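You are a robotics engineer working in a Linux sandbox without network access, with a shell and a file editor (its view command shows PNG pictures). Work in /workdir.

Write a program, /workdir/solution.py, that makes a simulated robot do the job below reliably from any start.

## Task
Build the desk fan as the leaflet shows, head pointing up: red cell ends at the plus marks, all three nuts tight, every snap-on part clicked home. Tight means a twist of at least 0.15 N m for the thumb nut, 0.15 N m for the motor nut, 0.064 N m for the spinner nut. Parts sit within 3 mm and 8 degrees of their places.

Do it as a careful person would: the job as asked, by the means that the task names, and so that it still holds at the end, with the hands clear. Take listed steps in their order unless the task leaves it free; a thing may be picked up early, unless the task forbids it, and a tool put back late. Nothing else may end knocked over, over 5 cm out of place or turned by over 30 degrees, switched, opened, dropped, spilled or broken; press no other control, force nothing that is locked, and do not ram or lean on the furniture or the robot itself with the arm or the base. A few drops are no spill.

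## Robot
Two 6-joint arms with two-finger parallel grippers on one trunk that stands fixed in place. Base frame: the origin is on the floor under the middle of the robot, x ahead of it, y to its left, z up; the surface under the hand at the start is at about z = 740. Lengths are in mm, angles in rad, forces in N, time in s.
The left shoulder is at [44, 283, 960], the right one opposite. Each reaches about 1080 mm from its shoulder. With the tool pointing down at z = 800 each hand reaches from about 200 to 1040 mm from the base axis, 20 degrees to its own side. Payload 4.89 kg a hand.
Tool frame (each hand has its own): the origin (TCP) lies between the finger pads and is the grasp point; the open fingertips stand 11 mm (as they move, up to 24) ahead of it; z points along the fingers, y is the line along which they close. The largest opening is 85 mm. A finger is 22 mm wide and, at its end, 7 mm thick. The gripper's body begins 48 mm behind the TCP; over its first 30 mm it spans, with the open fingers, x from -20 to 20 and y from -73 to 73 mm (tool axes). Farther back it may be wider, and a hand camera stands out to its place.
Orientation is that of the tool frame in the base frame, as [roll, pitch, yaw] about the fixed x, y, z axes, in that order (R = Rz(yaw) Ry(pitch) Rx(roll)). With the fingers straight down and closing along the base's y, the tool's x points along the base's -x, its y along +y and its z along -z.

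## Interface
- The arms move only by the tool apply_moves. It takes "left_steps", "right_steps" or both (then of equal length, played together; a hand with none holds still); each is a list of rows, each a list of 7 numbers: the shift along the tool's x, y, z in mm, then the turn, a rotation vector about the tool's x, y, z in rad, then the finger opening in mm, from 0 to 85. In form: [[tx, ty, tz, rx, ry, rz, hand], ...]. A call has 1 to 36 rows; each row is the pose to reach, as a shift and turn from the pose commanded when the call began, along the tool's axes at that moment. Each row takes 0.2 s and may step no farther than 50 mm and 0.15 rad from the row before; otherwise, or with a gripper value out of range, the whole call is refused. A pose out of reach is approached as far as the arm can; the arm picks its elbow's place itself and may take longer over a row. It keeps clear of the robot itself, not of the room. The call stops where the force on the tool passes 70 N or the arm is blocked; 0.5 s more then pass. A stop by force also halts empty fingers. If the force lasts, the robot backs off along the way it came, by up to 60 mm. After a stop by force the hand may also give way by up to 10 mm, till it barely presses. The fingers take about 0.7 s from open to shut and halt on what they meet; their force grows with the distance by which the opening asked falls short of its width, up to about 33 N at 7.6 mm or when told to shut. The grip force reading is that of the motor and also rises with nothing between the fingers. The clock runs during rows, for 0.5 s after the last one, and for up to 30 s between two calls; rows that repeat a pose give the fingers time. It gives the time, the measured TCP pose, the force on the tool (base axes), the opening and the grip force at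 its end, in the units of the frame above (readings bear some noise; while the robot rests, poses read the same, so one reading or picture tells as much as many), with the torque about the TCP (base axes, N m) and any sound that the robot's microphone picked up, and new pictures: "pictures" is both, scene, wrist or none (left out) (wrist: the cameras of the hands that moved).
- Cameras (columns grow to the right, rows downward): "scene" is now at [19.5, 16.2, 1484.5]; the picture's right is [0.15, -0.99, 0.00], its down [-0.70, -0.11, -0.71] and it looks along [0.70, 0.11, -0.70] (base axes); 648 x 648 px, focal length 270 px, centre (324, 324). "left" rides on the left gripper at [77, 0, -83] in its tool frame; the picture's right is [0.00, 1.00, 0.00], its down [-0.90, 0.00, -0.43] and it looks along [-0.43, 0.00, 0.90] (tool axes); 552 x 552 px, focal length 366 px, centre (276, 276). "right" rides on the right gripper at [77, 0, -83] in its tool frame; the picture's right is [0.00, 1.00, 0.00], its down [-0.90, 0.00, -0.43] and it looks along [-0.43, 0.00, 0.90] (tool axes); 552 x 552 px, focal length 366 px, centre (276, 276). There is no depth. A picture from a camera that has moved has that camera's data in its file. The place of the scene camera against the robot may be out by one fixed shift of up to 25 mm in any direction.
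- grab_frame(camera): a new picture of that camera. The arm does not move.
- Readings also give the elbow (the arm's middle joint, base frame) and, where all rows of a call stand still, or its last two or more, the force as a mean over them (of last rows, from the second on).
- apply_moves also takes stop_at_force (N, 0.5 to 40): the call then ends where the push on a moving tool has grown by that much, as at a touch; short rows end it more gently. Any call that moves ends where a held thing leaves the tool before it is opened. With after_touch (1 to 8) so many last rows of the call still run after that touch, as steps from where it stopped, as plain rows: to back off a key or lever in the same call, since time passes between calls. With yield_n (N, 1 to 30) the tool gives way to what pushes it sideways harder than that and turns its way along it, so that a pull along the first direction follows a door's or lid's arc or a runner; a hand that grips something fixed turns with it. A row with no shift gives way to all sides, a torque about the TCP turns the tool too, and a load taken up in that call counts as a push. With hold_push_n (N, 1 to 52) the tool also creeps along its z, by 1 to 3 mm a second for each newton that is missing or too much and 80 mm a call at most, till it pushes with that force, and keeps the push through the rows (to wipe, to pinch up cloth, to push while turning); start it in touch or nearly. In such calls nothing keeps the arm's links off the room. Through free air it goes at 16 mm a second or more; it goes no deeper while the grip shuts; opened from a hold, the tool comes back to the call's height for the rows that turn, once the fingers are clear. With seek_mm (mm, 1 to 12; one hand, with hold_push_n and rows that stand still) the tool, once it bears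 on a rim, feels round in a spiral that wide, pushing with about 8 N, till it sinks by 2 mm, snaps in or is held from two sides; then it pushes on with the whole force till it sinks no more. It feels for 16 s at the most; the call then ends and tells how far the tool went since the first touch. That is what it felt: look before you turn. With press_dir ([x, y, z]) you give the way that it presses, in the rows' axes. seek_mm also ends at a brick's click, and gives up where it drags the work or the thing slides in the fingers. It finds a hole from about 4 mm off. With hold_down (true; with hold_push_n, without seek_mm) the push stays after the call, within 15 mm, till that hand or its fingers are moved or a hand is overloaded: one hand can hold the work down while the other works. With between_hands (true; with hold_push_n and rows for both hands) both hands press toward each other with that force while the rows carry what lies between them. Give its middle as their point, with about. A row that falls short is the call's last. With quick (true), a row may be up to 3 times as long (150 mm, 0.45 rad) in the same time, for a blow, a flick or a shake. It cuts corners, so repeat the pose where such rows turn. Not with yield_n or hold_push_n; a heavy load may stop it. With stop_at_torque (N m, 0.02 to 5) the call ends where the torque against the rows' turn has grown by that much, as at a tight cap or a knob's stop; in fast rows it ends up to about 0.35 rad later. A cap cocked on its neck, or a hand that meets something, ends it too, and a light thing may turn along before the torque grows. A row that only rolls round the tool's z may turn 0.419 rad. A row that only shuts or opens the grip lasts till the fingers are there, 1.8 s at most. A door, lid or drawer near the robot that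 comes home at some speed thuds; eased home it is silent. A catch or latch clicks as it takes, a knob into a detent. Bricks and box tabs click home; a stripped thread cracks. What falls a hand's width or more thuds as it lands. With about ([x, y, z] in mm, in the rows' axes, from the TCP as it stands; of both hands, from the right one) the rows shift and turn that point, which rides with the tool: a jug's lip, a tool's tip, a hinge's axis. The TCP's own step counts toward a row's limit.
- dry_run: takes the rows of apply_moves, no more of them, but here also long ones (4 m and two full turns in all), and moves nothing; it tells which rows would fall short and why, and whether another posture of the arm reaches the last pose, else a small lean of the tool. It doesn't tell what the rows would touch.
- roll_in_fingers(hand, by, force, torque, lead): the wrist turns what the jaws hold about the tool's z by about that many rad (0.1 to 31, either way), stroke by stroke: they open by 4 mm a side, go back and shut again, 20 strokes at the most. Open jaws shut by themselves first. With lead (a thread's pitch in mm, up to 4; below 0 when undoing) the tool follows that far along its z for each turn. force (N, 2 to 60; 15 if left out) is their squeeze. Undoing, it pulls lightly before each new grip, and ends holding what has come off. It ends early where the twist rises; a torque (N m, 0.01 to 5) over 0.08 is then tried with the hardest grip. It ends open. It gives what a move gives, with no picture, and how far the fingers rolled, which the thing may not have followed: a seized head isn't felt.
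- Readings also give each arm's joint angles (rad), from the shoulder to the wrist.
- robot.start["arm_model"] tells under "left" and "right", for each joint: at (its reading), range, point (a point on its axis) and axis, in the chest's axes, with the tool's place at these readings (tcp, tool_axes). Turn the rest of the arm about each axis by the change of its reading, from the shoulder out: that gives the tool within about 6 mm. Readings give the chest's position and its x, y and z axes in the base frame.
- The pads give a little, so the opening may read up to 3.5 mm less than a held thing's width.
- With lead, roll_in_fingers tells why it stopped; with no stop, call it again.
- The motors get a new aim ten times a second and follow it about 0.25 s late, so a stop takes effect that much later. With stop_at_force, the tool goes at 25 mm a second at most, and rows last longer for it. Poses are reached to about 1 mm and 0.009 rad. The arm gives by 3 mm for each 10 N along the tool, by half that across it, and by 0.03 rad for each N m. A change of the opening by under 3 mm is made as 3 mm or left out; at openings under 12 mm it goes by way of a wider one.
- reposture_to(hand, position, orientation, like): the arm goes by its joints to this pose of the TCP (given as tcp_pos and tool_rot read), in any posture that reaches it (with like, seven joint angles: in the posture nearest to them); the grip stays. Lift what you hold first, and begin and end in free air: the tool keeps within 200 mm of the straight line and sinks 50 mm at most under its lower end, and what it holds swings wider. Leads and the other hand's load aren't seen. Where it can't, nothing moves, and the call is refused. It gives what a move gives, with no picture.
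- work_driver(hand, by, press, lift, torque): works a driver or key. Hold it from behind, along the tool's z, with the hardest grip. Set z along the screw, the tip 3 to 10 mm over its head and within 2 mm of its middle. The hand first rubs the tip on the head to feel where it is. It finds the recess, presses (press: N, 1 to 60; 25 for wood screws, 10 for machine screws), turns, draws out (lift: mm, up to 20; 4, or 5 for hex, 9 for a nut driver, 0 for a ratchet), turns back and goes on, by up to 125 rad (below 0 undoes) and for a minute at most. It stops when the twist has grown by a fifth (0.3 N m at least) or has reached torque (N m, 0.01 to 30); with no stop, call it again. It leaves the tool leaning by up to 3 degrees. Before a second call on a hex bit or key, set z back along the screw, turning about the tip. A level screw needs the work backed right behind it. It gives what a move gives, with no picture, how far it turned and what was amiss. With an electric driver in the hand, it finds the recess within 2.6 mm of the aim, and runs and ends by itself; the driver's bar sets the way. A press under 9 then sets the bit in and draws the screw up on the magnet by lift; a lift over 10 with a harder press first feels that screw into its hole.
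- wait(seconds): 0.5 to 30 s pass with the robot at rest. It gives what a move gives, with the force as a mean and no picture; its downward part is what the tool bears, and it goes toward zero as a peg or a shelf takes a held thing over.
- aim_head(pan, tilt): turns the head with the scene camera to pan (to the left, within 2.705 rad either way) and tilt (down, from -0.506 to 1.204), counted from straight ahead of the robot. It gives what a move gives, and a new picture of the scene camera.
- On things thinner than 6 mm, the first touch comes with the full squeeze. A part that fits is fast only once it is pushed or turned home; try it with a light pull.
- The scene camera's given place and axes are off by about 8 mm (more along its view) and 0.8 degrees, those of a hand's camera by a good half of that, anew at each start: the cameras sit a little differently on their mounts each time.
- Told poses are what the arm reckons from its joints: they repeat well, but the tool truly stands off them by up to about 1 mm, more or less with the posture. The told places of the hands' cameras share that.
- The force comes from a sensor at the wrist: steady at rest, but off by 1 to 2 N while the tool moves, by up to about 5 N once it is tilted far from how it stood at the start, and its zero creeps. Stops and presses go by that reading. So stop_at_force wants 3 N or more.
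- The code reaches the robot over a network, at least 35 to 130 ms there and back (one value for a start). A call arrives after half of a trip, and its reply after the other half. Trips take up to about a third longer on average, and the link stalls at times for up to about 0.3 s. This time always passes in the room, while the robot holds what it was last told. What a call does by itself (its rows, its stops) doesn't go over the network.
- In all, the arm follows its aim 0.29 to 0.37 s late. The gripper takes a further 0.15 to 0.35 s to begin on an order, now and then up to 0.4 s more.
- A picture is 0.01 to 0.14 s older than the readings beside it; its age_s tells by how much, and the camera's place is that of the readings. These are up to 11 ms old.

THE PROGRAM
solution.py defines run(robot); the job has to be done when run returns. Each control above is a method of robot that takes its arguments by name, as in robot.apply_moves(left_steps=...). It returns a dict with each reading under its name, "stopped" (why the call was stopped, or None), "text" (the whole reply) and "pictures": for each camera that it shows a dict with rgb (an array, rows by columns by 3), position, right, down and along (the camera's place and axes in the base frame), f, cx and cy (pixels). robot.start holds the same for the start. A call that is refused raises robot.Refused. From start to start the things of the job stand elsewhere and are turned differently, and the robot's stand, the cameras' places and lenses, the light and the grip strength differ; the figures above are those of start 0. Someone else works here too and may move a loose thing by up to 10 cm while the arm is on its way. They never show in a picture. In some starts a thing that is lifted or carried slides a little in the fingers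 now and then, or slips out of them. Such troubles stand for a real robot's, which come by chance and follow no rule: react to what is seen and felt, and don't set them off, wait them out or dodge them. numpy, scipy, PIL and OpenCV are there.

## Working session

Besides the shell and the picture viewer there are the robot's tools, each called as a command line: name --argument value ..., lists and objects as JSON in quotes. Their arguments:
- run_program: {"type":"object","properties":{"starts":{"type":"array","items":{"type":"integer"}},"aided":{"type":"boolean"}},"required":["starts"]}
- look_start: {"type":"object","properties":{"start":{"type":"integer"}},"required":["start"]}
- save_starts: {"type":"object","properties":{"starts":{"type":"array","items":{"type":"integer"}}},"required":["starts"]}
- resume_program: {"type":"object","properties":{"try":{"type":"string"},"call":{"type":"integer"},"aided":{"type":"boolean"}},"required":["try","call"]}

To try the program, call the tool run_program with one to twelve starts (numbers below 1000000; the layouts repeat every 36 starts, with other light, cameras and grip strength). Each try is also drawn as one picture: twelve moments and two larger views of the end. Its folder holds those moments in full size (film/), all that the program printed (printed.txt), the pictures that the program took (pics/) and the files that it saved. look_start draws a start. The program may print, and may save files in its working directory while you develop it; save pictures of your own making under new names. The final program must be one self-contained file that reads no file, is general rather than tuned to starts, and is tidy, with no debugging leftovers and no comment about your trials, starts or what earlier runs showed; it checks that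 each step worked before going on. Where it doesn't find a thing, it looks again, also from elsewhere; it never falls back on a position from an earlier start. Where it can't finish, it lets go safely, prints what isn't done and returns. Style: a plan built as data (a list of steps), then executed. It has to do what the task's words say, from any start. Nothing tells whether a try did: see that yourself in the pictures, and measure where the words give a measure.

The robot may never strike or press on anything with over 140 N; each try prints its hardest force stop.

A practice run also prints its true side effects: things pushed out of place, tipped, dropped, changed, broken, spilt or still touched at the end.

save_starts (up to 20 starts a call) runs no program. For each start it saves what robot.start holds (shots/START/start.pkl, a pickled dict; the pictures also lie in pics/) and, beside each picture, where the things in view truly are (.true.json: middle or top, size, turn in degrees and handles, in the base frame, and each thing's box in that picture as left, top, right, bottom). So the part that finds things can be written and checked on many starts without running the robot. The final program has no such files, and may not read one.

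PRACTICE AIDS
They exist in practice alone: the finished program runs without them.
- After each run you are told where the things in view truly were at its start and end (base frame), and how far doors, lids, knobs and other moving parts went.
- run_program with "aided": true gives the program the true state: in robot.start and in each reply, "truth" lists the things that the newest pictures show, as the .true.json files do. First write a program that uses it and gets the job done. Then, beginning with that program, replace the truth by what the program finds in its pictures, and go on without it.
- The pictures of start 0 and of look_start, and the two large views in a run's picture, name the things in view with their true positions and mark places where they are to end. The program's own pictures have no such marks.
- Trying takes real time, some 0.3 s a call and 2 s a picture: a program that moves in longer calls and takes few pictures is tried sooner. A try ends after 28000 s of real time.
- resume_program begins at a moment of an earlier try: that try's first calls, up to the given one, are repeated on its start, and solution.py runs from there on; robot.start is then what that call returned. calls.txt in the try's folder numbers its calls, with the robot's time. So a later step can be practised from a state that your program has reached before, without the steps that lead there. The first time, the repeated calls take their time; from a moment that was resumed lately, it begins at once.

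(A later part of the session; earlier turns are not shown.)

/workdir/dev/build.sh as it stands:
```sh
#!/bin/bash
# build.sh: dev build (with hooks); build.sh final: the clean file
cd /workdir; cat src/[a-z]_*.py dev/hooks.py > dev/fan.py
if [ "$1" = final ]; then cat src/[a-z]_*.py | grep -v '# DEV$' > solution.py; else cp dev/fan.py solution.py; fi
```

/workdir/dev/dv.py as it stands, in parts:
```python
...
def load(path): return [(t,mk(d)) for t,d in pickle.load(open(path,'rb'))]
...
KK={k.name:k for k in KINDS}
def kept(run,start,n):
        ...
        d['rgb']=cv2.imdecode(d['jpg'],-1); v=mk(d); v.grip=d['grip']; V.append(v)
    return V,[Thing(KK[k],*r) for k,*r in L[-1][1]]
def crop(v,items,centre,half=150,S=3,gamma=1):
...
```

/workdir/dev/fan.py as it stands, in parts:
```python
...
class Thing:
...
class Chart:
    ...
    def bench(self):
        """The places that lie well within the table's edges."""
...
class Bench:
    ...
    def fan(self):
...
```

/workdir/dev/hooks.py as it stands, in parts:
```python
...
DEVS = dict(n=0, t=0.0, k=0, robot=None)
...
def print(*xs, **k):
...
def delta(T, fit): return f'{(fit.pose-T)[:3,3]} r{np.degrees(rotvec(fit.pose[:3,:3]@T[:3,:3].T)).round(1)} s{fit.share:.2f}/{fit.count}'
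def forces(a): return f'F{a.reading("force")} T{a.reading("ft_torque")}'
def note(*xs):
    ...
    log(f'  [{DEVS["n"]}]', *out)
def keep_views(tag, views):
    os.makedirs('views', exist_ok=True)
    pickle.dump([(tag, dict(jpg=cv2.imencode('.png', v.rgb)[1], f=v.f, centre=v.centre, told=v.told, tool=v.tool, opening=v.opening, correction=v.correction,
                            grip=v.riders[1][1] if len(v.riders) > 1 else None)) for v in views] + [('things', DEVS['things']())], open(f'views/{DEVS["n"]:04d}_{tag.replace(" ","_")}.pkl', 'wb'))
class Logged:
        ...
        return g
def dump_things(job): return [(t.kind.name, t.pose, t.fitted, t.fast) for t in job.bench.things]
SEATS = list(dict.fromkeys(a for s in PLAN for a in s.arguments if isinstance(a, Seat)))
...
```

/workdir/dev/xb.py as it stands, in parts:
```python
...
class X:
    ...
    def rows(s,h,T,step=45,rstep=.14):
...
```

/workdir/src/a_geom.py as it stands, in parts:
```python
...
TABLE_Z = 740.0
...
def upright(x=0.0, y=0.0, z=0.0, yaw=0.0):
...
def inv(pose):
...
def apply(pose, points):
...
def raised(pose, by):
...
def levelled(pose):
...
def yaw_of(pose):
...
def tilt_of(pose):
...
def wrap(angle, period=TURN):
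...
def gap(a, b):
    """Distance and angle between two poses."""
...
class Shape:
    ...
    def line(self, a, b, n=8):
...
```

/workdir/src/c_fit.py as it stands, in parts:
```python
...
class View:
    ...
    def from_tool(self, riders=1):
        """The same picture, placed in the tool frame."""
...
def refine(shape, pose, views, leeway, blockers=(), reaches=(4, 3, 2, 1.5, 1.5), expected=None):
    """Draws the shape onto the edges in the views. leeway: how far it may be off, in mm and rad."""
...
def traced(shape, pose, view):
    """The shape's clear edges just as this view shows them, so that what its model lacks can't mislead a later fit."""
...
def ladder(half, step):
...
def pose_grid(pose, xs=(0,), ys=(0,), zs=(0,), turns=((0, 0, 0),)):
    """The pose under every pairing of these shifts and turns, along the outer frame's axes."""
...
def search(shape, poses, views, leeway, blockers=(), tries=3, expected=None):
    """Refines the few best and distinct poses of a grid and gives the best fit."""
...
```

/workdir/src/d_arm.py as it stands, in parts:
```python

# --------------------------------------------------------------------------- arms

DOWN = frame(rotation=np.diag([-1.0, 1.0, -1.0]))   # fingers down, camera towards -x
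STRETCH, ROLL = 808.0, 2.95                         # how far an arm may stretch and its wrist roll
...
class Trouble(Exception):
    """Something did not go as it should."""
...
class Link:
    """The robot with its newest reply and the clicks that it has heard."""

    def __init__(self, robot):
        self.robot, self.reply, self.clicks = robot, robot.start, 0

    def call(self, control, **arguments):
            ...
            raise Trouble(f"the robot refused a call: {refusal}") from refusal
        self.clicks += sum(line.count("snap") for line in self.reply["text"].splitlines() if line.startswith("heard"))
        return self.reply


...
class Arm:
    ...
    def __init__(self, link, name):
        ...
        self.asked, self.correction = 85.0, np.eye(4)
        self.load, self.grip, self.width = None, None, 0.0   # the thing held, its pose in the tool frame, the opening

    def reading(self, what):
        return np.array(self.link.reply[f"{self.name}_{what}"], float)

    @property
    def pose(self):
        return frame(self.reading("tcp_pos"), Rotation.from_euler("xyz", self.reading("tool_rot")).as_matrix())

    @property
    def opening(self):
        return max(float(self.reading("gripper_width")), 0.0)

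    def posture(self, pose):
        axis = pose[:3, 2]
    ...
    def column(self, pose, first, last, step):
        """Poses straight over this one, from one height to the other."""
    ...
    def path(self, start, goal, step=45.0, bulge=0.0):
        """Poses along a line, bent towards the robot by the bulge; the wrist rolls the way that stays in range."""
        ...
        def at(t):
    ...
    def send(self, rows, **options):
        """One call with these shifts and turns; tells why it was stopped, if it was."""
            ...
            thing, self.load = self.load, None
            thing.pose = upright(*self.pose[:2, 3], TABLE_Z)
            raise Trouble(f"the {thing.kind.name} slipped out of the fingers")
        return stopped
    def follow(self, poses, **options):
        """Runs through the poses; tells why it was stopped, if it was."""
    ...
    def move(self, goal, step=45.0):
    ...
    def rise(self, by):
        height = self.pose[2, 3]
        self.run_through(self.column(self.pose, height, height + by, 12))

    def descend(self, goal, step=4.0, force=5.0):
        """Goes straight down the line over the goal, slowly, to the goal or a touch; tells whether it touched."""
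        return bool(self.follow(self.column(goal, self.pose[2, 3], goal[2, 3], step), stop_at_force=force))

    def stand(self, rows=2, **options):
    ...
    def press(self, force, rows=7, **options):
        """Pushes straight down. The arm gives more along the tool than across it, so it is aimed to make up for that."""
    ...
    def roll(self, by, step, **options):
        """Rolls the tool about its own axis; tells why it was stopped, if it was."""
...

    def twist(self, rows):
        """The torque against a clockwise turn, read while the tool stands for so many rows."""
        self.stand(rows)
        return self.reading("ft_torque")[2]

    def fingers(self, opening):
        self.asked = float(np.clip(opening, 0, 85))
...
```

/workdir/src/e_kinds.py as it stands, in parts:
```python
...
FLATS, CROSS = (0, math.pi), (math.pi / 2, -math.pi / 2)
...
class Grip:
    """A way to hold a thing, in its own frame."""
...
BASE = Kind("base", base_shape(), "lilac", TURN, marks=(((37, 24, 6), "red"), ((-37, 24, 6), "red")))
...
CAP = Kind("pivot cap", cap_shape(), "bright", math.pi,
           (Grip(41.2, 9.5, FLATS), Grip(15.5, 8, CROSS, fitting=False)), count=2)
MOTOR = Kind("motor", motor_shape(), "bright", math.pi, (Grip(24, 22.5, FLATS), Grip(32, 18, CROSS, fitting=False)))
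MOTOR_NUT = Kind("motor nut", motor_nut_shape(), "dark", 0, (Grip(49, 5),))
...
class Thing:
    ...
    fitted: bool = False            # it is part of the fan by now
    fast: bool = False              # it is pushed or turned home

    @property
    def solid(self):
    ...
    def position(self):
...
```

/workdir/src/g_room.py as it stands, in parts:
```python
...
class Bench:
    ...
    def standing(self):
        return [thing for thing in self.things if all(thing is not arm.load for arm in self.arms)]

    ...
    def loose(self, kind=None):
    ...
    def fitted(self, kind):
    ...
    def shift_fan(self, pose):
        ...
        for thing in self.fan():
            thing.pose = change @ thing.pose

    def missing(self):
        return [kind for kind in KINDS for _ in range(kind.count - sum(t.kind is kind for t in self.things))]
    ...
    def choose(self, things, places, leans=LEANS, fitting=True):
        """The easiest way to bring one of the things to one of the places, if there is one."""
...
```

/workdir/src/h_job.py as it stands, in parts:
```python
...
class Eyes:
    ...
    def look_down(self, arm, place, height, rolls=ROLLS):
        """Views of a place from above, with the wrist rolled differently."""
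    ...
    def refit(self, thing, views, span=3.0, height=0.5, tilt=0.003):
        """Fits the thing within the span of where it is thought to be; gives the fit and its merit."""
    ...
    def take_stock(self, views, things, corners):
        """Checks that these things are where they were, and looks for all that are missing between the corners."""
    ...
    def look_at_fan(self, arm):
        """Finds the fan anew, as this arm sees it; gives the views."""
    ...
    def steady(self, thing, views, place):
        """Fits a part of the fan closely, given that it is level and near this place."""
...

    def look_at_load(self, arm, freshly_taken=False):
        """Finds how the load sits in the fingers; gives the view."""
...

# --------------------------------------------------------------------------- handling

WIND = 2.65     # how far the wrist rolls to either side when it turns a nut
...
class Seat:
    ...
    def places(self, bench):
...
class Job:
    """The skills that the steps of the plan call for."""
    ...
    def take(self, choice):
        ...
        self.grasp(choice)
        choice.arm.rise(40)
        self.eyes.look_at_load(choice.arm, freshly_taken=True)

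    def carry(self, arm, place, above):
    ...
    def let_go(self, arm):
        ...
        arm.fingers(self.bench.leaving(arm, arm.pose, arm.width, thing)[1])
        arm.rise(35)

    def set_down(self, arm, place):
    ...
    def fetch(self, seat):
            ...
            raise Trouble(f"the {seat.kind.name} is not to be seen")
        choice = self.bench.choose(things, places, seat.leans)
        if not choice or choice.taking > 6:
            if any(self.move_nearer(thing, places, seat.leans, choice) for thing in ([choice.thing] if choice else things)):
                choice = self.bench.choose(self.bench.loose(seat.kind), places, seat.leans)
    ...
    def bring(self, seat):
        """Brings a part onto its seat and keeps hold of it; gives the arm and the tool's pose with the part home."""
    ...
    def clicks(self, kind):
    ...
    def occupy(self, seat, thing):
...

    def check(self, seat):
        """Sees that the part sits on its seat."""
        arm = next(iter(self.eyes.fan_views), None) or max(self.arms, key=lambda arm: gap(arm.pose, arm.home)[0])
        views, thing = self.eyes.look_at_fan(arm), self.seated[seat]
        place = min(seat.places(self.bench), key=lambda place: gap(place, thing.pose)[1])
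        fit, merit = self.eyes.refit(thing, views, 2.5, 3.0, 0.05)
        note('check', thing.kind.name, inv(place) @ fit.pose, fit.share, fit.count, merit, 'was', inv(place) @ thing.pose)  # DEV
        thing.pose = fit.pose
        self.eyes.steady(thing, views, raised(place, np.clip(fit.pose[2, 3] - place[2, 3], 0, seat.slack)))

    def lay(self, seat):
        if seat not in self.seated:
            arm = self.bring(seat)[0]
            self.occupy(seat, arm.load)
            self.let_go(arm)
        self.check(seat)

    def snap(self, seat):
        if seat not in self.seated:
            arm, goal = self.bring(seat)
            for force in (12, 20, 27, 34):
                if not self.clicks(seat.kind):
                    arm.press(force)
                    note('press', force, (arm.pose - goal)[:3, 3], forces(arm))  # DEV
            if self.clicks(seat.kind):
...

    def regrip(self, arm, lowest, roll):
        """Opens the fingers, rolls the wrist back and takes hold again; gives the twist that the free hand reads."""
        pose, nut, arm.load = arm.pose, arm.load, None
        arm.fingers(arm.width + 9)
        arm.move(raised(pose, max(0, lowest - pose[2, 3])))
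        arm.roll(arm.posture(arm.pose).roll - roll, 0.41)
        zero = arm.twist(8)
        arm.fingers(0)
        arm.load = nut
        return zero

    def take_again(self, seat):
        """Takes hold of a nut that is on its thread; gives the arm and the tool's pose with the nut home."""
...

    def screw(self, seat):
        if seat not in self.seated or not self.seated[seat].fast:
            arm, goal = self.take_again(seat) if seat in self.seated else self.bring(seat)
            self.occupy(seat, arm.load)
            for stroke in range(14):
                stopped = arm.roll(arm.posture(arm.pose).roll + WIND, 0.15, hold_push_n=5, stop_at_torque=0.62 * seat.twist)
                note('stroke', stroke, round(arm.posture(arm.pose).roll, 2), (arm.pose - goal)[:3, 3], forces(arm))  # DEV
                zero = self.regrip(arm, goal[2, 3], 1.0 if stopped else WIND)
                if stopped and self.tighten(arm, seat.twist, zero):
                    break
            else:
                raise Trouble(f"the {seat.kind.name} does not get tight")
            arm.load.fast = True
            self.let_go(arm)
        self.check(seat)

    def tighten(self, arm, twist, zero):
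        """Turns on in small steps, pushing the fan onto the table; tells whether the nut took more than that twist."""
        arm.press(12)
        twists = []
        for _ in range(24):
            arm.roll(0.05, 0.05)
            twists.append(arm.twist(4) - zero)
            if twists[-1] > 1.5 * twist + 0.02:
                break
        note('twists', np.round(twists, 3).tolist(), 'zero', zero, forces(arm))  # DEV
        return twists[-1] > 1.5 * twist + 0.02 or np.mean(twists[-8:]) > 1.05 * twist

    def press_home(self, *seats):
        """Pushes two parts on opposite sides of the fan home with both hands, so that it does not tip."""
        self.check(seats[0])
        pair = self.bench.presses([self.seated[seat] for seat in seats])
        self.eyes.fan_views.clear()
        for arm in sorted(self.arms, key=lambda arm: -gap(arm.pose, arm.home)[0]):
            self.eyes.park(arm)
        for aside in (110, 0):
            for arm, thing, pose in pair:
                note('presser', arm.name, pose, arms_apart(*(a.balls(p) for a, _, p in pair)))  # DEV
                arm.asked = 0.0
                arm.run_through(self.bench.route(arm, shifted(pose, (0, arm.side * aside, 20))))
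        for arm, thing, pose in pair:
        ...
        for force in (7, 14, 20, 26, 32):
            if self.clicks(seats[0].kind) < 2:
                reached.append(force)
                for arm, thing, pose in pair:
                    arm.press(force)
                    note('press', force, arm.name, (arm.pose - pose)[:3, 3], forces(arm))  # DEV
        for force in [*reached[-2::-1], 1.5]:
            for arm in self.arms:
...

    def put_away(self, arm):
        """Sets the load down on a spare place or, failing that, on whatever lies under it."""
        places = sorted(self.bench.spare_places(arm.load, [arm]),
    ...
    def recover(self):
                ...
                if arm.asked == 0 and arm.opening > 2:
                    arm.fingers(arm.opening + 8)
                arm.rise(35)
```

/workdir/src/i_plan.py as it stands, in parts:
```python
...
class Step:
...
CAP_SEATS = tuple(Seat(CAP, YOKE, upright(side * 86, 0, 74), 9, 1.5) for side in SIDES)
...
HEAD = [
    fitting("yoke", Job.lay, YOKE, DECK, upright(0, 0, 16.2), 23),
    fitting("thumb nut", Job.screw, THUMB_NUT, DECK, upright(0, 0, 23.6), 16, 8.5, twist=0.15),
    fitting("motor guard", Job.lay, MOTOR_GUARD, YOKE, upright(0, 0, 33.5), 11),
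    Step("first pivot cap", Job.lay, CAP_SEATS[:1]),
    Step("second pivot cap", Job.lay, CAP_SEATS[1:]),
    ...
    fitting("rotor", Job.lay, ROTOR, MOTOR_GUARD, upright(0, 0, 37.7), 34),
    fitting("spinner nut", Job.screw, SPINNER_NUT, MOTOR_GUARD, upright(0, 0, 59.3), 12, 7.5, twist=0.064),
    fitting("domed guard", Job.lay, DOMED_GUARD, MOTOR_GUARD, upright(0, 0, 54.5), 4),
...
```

```bash
cd /workdir && python - <<'E'
def sub(p,*pairs):
    s=open(p).read()
    for a,b in pairs:
        assert s.count(a)==1,(p,a,s.count(a))
        s=s.replace(a,b)
    open(p,'w').write(s)
def between(p,a,b,new):
    s=open(p).read(); i=s.index(a); j=s.index(b,i) if b else len(s)
    open(p,'w').write(s[:i]+new+s[j:])
sub('src/d_arm.py',
('''    """The robot with its newest reply and the clicks that it has heard."""''','''    """The robot with its newest reply, and how often it has heard a part click home or pop off."""'''),
('self.robot, self.reply, self.clicks = robot, robot.start, 0','self.robot, self.reply, self.clicks, self.pops = robot, robot.start, 0, 0'),
('''        self.clicks += sum(line.count("snap") for line in self.reply["text"].splitlines() if line.startswith("heard"))
''','''        heard = " ".join(line for line in self.reply["text"].splitlines() if line.startswith("heard"))
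        self.clicks, self.pops = self.clicks + heard.count("snap"), self.pops + heard.count("pop")
'''),
('''        self.load, self.grip, self.width = None, None, 0.0   # the thing held, its pose in the tool frame, the opening
''','''        self.load, self.grip, self.width = None, None, 0.0   # the thing held, its pose in the tool frame, the opening
        self.trace = None                                    # the load's edges as they looked when it was taken
'''),
('''            thing.pose = upright(*self.pose[:2, 3], TABLE_Z)
''','''            if not thing.fitted:
                thing.pose, thing.lost = self.pose @ self.grip, True
'''),
('''        return bool(self.follow(self.column(goal, self.pose[2, 3], goal[2, 3], step), stop_at_force=force))''',
'''        height = self.pose[2, 3]
        across = self.path(self.pose, raised(goal, height - goal[2, 3]), 5)[:-1]
        return bool(self.follow(across + self.column(goal, height, goal[2, 3], step), stop_at_force=force))'''),
('''    def twist(self, rows):
        """The torque against a clockwise turn, read while the tool stands for so many rows."""
        self.stand(rows)
        return self.reading("ft_torque")[2]

''',''),
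('''    def posture(self, pose):''','''    @property
    def twist(self):
        """The torque against a clockwise turn."""
        return self.reading("ft_torque")[2]

    def posture(self, pose):'''))
sub('src/e_kinds.py',
('(Grip(41.2, 9.5, FLATS), Grip(15.5, 8, CROSS, fitting=False))','(Grip(41.2, 7.5, FLATS), Grip(15.5, 8, CROSS, fitting=False))'),
('(Grip(24, 22.5, FLATS), Grip(32, 18, CROSS, fitting=False))','(Grip(6, 36),)'),
('''    fast: bool = False              # it is pushed or turned home
''','''    fast: bool = False              # it is pushed or turned home
    lost: bool = False              # it fell, and lies somewhere near its pose
'''))
sub('src/g_room.py',
('''        return [thing for thing in self.things if all(thing is not arm.load for arm in self.arms)]''',
'''        return [thing for thing in self.things if not thing.lost and all(thing is not arm.load for arm in self.arms)]'''),
('''            thing.pose = change @ thing.pose''','''            thing.pose = levelled(change @ thing.pose)'''),
('''    def missing(self):''','''    def on_fan(self, thing):
        return math.dist(thing.position[:2], self.fitted(BASE).position[:2]) < 100 and thing.position[2] > TABLE_Z + 3

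    def missing(self):'''))
p='src/h_job.py'
between(p,'    def look_at_load(self, arm, freshly_taken','\n\n# ------------------------------------------------------------------'+'--------- handling','''    def look_again(self, thing):
        """Looks around the place where a thing fell."""
        place = thing.position[:2]
        arm = max(self.bench.arms, key=lambda arm: gap(arm.pose, arm.home)[0])
        views = self.look_down(arm, place, TABLE_Z + 210)
        keep_views('lost_' + thing.kind.name, views)  # DEV
        self.bench.things.remove(thing)
        self.take_stock(views, [t for t in self.bench.loose() if math.dist(t.position[:2], place) < 200],
                        (place - 220, place + 220))

    def look_at_grip(self, arm):
        """Sees that the fingers have closed on the thing as meant, and notes how it looks between them."""
        view, kind = arm.view().from_tool(), arm.load.kind
        keep_views('grip_' + kind.name, [view], arm)  # DEV
        leeway = [0.6, 0.3, 0.4, 0.005, 0.005, 0.02 * bool(kind.period)]
        fit = refine(kind.shape, arm.grip, [view], leeway, reaches=(3, 2, 1.5, 1.5))
        note('grip', kind.name, delta(arm.grip, fit), truly(arm, fit.pose))  # DEV
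        if fit.share < 0.2:
            arm.load = None
            raise Trouble(f"the fingers do not hold the {kind.name} as they should")
        arm.grip, arm.trace = fit.pose, traced(kind.shape, fit.pose, view)

    def look_at_load(self, arm):
        """Finds how the load sits in the fingers by now; gives the view."""
        view, kind = arm.view(), arm.load.kind
        keep_views('load_' + kind.name, [view], arm)  # DEV
        own, turn = [view.from_tool()], 0.01 * bool(kind.period)
        fit = refine(arm.trace, arm.grip, own, [0.3, 0.4, 1.5, 0.003, 0.005, turn], reaches=(3, 2, 1.5, 1.5))
        poses = pose_grid(arm.grip, ladder(4.9, 0.7), [0], ladder(4.9, 0.7) + 3.5, [(0, a, 0) for a in ladder(0.2, 0.05)])
        slid = search(arm.trace, poses, own, [1, 0.4, 3, 0.003, 0.05, turn], expected=arm.grip)
        note('load', kind.name, delta(arm.grip, fit), '| wide', delta(arm.grip, slid), truly(arm, arm.grip))  # DEV
        if slid.share > max(fit.share + 0.25, 0.65):
            print(f"The {kind.name} has slid in the fingers.")
            fit = slid
        if fit.share > 0.5:
            arm.grip = fit.pose
        view.riders[1] = kind.shape, arm.grip
        return view
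''')
sub(p,
('''        choice.arm.rise(40)
        self.eyes.look_at_load(choice.arm, freshly_taken=True)
''','''        self.eyes.look_at_grip(choice.arm)
        choice.arm.rise(40)
'''),
('''        choice = self.bench.choose(things, places, seat.leans)
        if not choice or choice.taking > 6:
            if any(''','''        things = [thing for thing in things if self.bench.on_fan(thing)] or things
        choice = self.bench.choose(things, places, seat.leans)
        if not choice or choice.taking > 6:
            if any('''))
between(p,'    def check(self, seat):','    def lay(self, seat):','''    def check(self, seat):
        """Sees that the part sits on its seat; if it does not and is still free, it counts as loose again."""
        arm = next(iter(self.eyes.fan_views), None) or max(self.arms, key=lambda arm: gap(arm.pose, arm.home)[0])
        views, thing = self.eyes.look_at_fan(arm), self.seated[seat]
        place = min(seat.places(self.bench), key=lambda place: gap(place, thing.pose)[1])
        slack, fits = 0 if thing.fast else seat.slack, []
        for thing.pose in (thing.pose, raised(place, slack / 2)):
            fits.append(self.eyes.refit(thing, views, 2.5, 3.0, 0.05))
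        fit, merit = max(fits, key=lambda pair: pair[1])
        off = inv(place) @ fit.pose
        note('check', thing.kind.name, off, fit.share, fit.count, merit, truly_seated(thing, fit.pose))  # DEV
        sits = (merit > 0.3 and math.hypot(*off[:2, 3]) < 2.2 and off[2, 3] < slack + 2.2 and tilt_of(off) < 0.1
                and (abs(yaw_of(off)) < 0.1 or not seat.kind.period))
        if sits:
            thing.pose = fit.pose
            self.eyes.steady(thing, views, raised(place, np.clip(off[2, 3], 0, slack)))
        elif thing.fast:
            print(f"The {seat.kind.name} is fast, but does not look as it should.")
        else:
            del self.seated[seat]
            thing.pose, thing.fitted, thing.lost = fit.pose, False, merit <= 0.3
            raise Trouble(f"the {seat.kind.name} does not sit on its seat")

''')
sub(p,
('''                self.occupy(seat, arm.load)
            arm.press(1.5)''','''                self.occupy(seat, arm.load)
                arm.load.fast = True
            arm.press(1.5)'''))
between(p,'    def regrip(self, arm, lowest, roll):','    def take_again','''    def regrip(self, arm, lowest, roll):
        """Opens the fingers, rolls the wrist back and takes hold again; gives the twist that the free hand reads."""
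        pose, nut, arm.load = arm.pose, arm.load, None
        arm.fingers(arm.width + 9)
        arm.move(raised(pose, max(0, lowest - pose[2, 3])))
        arm.roll(arm.posture(arm.pose).roll - roll, 0.41)
        readings = [arm.stand() or arm.twist for _ in range(3 if roll < WIND else 0)]
        arm.fingers(0)
        arm.load = nut
        return np.mean(readings) if readings else 0.0

''')
between(p,'    def screw(self, seat):','        pair = self.bench.presses','''    def screw(self, seat):
        if seat not in self.seated or not self.seated[seat].fast:
            arm, goal = self.take_again(seat) if seat in self.seated else self.bring(seat)
            self.occupy(seat, arm.load)
            for stroke in range(14):
                arm.press(5, 4)
                stopped = arm.roll(arm.posture(arm.pose).roll + WIND, 0.15, hold_push_n=5, stop_at_torque=0.09)
                note('stroke', stroke, round(arm.posture(arm.pose).roll, 2), (arm.pose - goal)[:3, 3], forces(arm))  # DEV
                zero = self.regrip(arm, goal[2, 3], 1.5 if stopped else WIND)
                if stopped and self.tighten(arm, 1.5 * seat.twist + 0.03, zero):
                    break
            else:
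                raise Trouble(f"the {seat.kind.name} does not get tight")
            arm.load.fast = True
            self.let_go(arm)
        self.check(seat)

    def tighten(self, arm, aim, zero):
        """Turns on in small steps, pushing the fan onto the table; tells whether the nut took the twist aimed at."""
        arm.press(16)
        twists = [0.0]
        while twists[-1] < aim and len(twists) < (30 if max(twists) > 0.07 else 12):
            step = np.clip(0.5 * (aim - twists[-1]), 0.03, 0.1)
            arm.send([[0, 0, 0, 0, 0, step]] * 4, hold_push_n=16)
            twists.append(arm.twist - zero)
        note('twists', np.round(twists, 2).tolist(), 'zero', zero, forces(arm))  # DEV
        arm.press(2, 4)
        return twists[-1] >= aim or np.mean(twists[-8:]) > 0.75 * aim

    def press_home(self, *seats):
        """Pushes two parts on opposite sides of the fan home with both hands, so that it does not tip."""
        if self.clicks(seats[0].kind) < 2:
            for seat in seats:
                self.lay(seat)
            self.press_both(seats)
        if self.clicks(seats[0].kind) < 2:
            raise Trouble(f"a {seats[0].kind.name} does not click home")
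        for seat in seats:
            self.seated[seat].fast = True
            self.check(seat)

    def mend(self, *seats):
        """Pushes these parts home again if they were heard to pop off."""
        if self.link.pops:
            self.silence[seats[0].kind], self.link.pops = self.link.clicks - max(2 - self.link.pops, 0), 0
        self.press_home(*seats)

    def press_both(self, seats):
''')
sub(p,
('''        if self.clicks(seats[0].kind) < 2:
            raise Trouble(f"a {seats[0].kind.name} does not click home")
        for seat in seats:
            self.check(seat)

    def put_away''','''
    def put_away'''),
('''                arm.rise(35)
''' if False else '''                    arm.fingers(arm.opening + 8)
                arm.rise(35)''','''                    arm.fingers(arm.opening + 8)
                arm.rise(35)
        for thing in [thing for thing in self.bench.things if thing.lost]:
            self.eyes.look_again(thing)'''))
sub('src/i_plan.py',
('upright(0, 0, 59.3), 12, 7.5, twist=0.064','upright(0, 0, 60.1), 11.2, 6.7, twist=0.064'),
('''    *HEAD,
]''','''    *HEAD,
    Step("pivot caps still home", Job.mend, CAP_SEATS),
]'''))
sub('dev/hooks.py',
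('def keep_views(tag, views):','''TNAME={'base':'round fan base','ballast':'steel ballast','cell':'long cell','deck':'base deck','yoke':'fan yoke','motor':'large motor','rotor':'large rotor','push pin':'guard rivet'}
def true_of(kind, pose):
    c = apply(pose, (0, 0, kind.height / 2)); L = [t for t in DEVS.get('truth') or [] if t['name'] == TNAME.get(kind.name, kind.name)]
    return (min(L, key=lambda t: np.linalg.norm(t['centre'] - c)) if L else None), c
def truly(arm, grip):
    t, c = true_of(arm.load.kind, arm.pose @ grip)
    return f"TRUE{(arm.pose[:3,:3].T @ (t['centre'] - c)).round(1)} t{t['tilt']}/{math.degrees(tilt_of(arm.pose @ grip)):.0f} y{math.degrees(wrap(math.radians(t['yaw']) - yaw_of(arm.pose @ grip), math.pi / 2)):.0f}" if t else ''
def truly_seated(thing, pose):
    t, c = true_of(thing.kind, pose)
    return f"TRUE{(t['centre'] - c).round(1)} z{t['centre'][2]:.0f} t{t['tilt']}" if t else ''
def keep_views(tag, views, arm=None):'''),
("for v in views] + [('things', DEVS['things']())]","for v in views] + [('things', DEVS['things'](), DEVS.get('truth'), arm and (arm.pose, arm.grip))]"),
("(t.kind.name, t.pose, t.fitted, t.fast)","(t.kind.name, t.pose, t.fitted, t.fast, t.lost)"))
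E
cat dev/fake.py | head -70
```

```text
# kinematic dry run with ideal perception
import sys,time,os; sys.path.insert(0,'/workdir/dev')
import dv, fan
from fan import *
os.makedirs('/tmp/fk',exist_ok=True); os.chdir('/tmp/fk')
K={k.name:k for k in KINDS}
class R:
    class Refused(Exception): pass
    def __init__(s):
        s.T={'left':upright(509,234,998)@DOWN,'right':upright(568,-180,990)@DOWN}; s.w={'left':85,'right':85}; s.t=0; s.tz=0; s.strokes=0; s.start=s.rep(); s.pics=0
    def rep(s,stopped=None,text=''):
        d=dict(stopped=stopped,text=text,t=s.t)
        for h in HANDS: d.update({h+'_tcp_pos':s.T[h][:3,3],h+'_tool_rot':Rotation.from_matrix(s.T[h][:3,:3]).as_euler('xyz'),h+'_gripper_width':s.w[h],h+'_force':[0,0,0],h+'_ft_torque':[0,0,s.tz]})
        return d
    def wait(s,seconds): s.t+=seconds; return s.rep()
    def grab_frame(s,camera):
        s.pics+=1; T=s.T[camera]@frame((77,0,-83),np.array([[0,1,0],[-.9,0,-.43],[-.43,0,.9]]).T)
        return dict(s.rep(),pictures={camera:dict(rgb=np.zeros((552,552,3),np.uint8),f=366,cx=276,cy=276,position=T[:3,3],right=T[:3,0],down=T[:3,1],along=T[:3,2])})
    def apply_moves(s,left_steps=None,right_steps=None,**o):
        st=None; text=''
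        for h,rows in (('left',left_steps),('right',right_steps)):
            if rows is None: continue
            assert 1<=len(rows)<=36,len(rows); last=np.eye(4)
            for r in rows:
                T=frame(r[:3],rot(r[3:6])); d,a=gap(last,T); only=d<1e-6 and abs(r[3])+abs(r[4])<1e-9
                assert d<=50 and a<=(.419 if only else .15),(d,a); last=T
                p=JOB.arms[h=='right'].posture(s.T[h]@T)
                if p.stretch>STRETCH+6 or abs(p.roll)>3.03: print('   !!! posture',p.stretch,p.roll)
            s.T[h]=s.T[h]@last; s.t+=.2*len(rows)+.5
            if rows[-1][6]>0: s.w[h]=rows[-1][6]; s.tz=0
            elif s.w[h]>0 and not JOB.arms[h=='right'].load: s.w[h]=WIDTH[0] if s.w[h]<80 else 0
            if o.get('stop_at_torque'):
                s.strokes+=1
                if s.strokes%5==0: st='torque'
            elif len(rows)==1 and abs(rows[0][5])>.04: s.tz+=.03
            if o.get('hold_push_n')==20: text='heard: snap'
        return s.rep(st,text)
WIDTH=[0]
def ideal(shape,pose,*a,**k): return Fit(pose,.9,100,np.zeros(6))
fan.refine=ideal; fan.search=lambda shape,poses,views,leeway,blockers=(),tries=3,expected=None: ideal(shape,poses[len(poses)//2] if expected is None else expected)
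fan.edge_scores=lambda s,p,*a:np.ones(len(p)); fan.merit_of=lambda *a:.9; fan.best_turn=lambda kind,fit,*a: fit; fan.camera_from_pads=lambda v:(np.eye(4),.9); fan.camera_from_turns=lambda v,s,p:(np.eye(4),ideal(s,p[0])); fan.keep_views=lambda *a:None
fan.find_things=lambda chart,wanted,known:[Thing(K[k],T) for k,T in pickle.load(open(f'/workdir/dev/found{N}.pkl','rb'))] if not known else []
_m=Bench.map_table; Bench.map_table=lambda s,c:_m(s,Chart(dv.survey(N),*TABLE_CORNERS))
_t=Job.grasp
def take(s,c): WIDTH[0]=c.width; _t(s,c)
Job.grasp=take
_i=Job.__init__
def init(s,r):
    global JOB; JOB=s; _i(s,r)
Job.__init__=init
_n=fan.note; fan.note=lambda *x: _n(*x) if x[0] in ('set down','presser') or (x[0]=='take' and (V or float(x[3].split()[3])>5)) else None
V=len(sys.argv)==2
if not V: fan.checkpoint=lambda *a:None
for N in map(int,sys.argv[1:]):
    t0=time.process_time(); DEVS['n']=0; r=R(); print('#### start',N); run(r); print(f't {r.t:.0f} calls {DEVS["n"]} pics {r.pics} cpu {time.process_time()-t0:.0f}')
```

```bash
cd /workdir && python - <<'E'
s=open('src/h_job.py').read()
s=s.replace('''        for thing.pose in (thing.pose, raised(place, slack / 2)):
''','''        for pose in (thing.pose, raised(place, slack / 2)):
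            thing.pose = pose
''')
open('src/h_job.py','w').write(s)
s=open('dev/fake.py').read()
s=s.replace("elif len(rows)==1 and abs(rows[0][5])>.04: s.tz+=.03","elif len(rows)==4 and abs(rows[0][5])>.02 and o: s.tz+=.03").replace("fan.keep_views=lambda *a:None","fan.keep_views=lambda *a:None; fan.traced=lambda s,p,v:s")
open('dev/fake.py','w').write(s)
s=open('dev/dv.py').read()
s=s.replace("    return V,[Thing(KK[k],*r) for k,*r in L[-1][1]]","    kept.extra=L[-1][2:]\n    return V,[Thing(KK[k],*r) for k,*r in L[-1][1]]")
open('dev/dv.py','w').write(s)
E
dev/build.sh && cd dev && (timeout 500 python fake.py 0 1 2 4 5 6 > /tmp/f1.txt 2>&1 & timeout 500 python fake.py 7 8 9 10 11 12 > /tmp/f2.txt 2>&1; wait; cat /tmp/f1.txt /tmp/f2.txt | grep -v presser | cut -c1-140)
```

```text
#### start 0
  [151] ! heard: snap
  [178] ! heard: snap
  [206] ! heard: snap
  [233] set down motor nut(610.0,270.0,736.0 y0.0 t0.0)
  [410] ! heard: snap
  [411] ! heard: snap
  [714] ! heard: snap
  [715] ! heard: snap
  [757] ! heard: snap
The fan is built.
t 1361 calls 767 pics 185 cpu 40
#### start 1
  [151] ! heard: snap
  [178] ! heard: snap
  [206] ! heard: snap
  [406] ! heard: snap
  [407] ! heard: snap
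  [724] ! heard: snap
  [725] ! heard: snap
  [767] ! heard: snap
The fan is built.
t 1382 calls 777 pics 193 cpu 50
#### start 2
  [159] ! heard: snap
  [188] ! heard: snap
  [223] ! heard: snap
  [422] ! heard: snap
  [423] ! heard: snap
  [733] ! heard: snap
  [734] ! heard: snap
  [769] ! heard: snap
The fan is built.
t 1381 calls 779 pics 193 cpu 45
#### start 4
  [151] ! heard: snap
  [178] ! heard: snap
  [205] ! heard: snap
  [411] ! heard: snap
  [412] ! heard: snap
  [729] ! heard: snap
  [730] ! heard: snap
  [772] ! heard: snap
The fan is built.
t 1367 calls 782 pics 196 cpu 41
#### start 5
  [151] ! heard: snap
  [179] ! heard: snap
  [206] ! heard: snap
  [398] ! heard: snap
  [399] ! heard: snap
  [702] ! heard: snap
  [703] ! heard: snap
  [745] ! heard: snap
The fan is built.
t 1316 calls 755 pics 184 cpu 34
#### start 6
  [152] ! heard: snap
  [179] ! heard: snap
  [207] ! heard: snap
  [234] set down motor nut(640.0,-130.0,736.0 y-0.0 t0.0)
  [413] ! heard: snap
  [414] ! heard: snap
  [717] ! heard: snap
  [718] ! heard: snap
  [760] ! heard: snap
The fan is built.
t 1373 calls 770 pics 185 cpu 33
#### start 7
  [154] ! heard: snap
  [181] ! heard: snap
  [208] ! heard: snap
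  [407] ! heard: snap
  [408] ! heard: snap
  [711] ! heard: snap
  [712] ! heard: snap
  [747] ! heard: snap
The fan is built.
t 1339 calls 757 pics 184 cpu 70
#### start 8
  [151] ! heard: snap
  [178] ! heard: snap
  [205] ! heard: snap
  [405] ! heard: snap
  [406] ! heard: snap
  [730] ! heard: snap
  [731] ! heard: snap
  [773] ! heard: snap
The fan is built.
t 1372 calls 783 pics 196 cpu 46
#### start 9
  [109] take left cell(643.1,476.7,748.1 y0.9 t0.0) cost 18.9 taking 5.3 lean 0 w 18.2
  [151] ! heard: snap
  [178] ! heard: snap
  [205] ! heard: snap
  [232] set down pivot cap(600.0,-180.0,736.0 y88.4 t0.0)
  [431] ! heard: snap
  [432] ! heard: snap
  [750] ! heard: snap
  [751] ! heard: snap
  [793] ! heard: snap
The fan is built.
t 1419 calls 803 pics 200 cpu 42
#### start 10
  [153] ! heard: snap
  [181] ! heard: snap
  [208] ! heard: snap
  [235] set down pivot cap(650.0,-50.0,736.0 y110.6 t0.0)
  [252] set down motor nut(660.0,140.0,736.0 y-0.0 t0.0)
  [443] ! heard: snap
  [444] ! heard: snap
  [747] ! heard: snap
  [748] ! heard: snap
  [790] ! heard: snap
The fan is built.
t 1426 calls 800 pics 195 cpu 33
#### start 11
  [153] ! heard: snap
  [187] ! heard: snap
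  [221] ! heard: snap
  [435] ! heard: snap
  [436] ! heard: snap
  [753] ! heard: snap
  [754] ! heard: snap
  [789] ! heard: snap
The fan is built.
t 1417 calls 799 pics 202 cpu 36
#### start 12
  [160] ! heard: snap
  [187] ! heard: snap
  [196] take left speed knob(1028.4,262.8,740.1 y118.5 t0.0) cost 8.9 taking 5.3 lean 20 w 24
  [215] ! heard: snap
  [242] set down pivot cap(690.0,150.0,736.0 y139.4 t0.0)
  [259] set down motor nut(850.0,-290.0,736.0 y-0.0 t0.0)
  [451] ! heard: snap
  [452] ! heard: snap
  [762] ! heard: snap
  [763] ! heard: snap
  [798] ! heard: snap
The fan is built.
t 1460 calls 808 pics 198 cpu 34
```

```bash
cd /workdir && free -m | head -2; ls dev/resume.txt 2>/dev/null
```

```text
               total        used        free      shared  buff/cache   available
Mem:            3984         362        3361          13         494        3621
```

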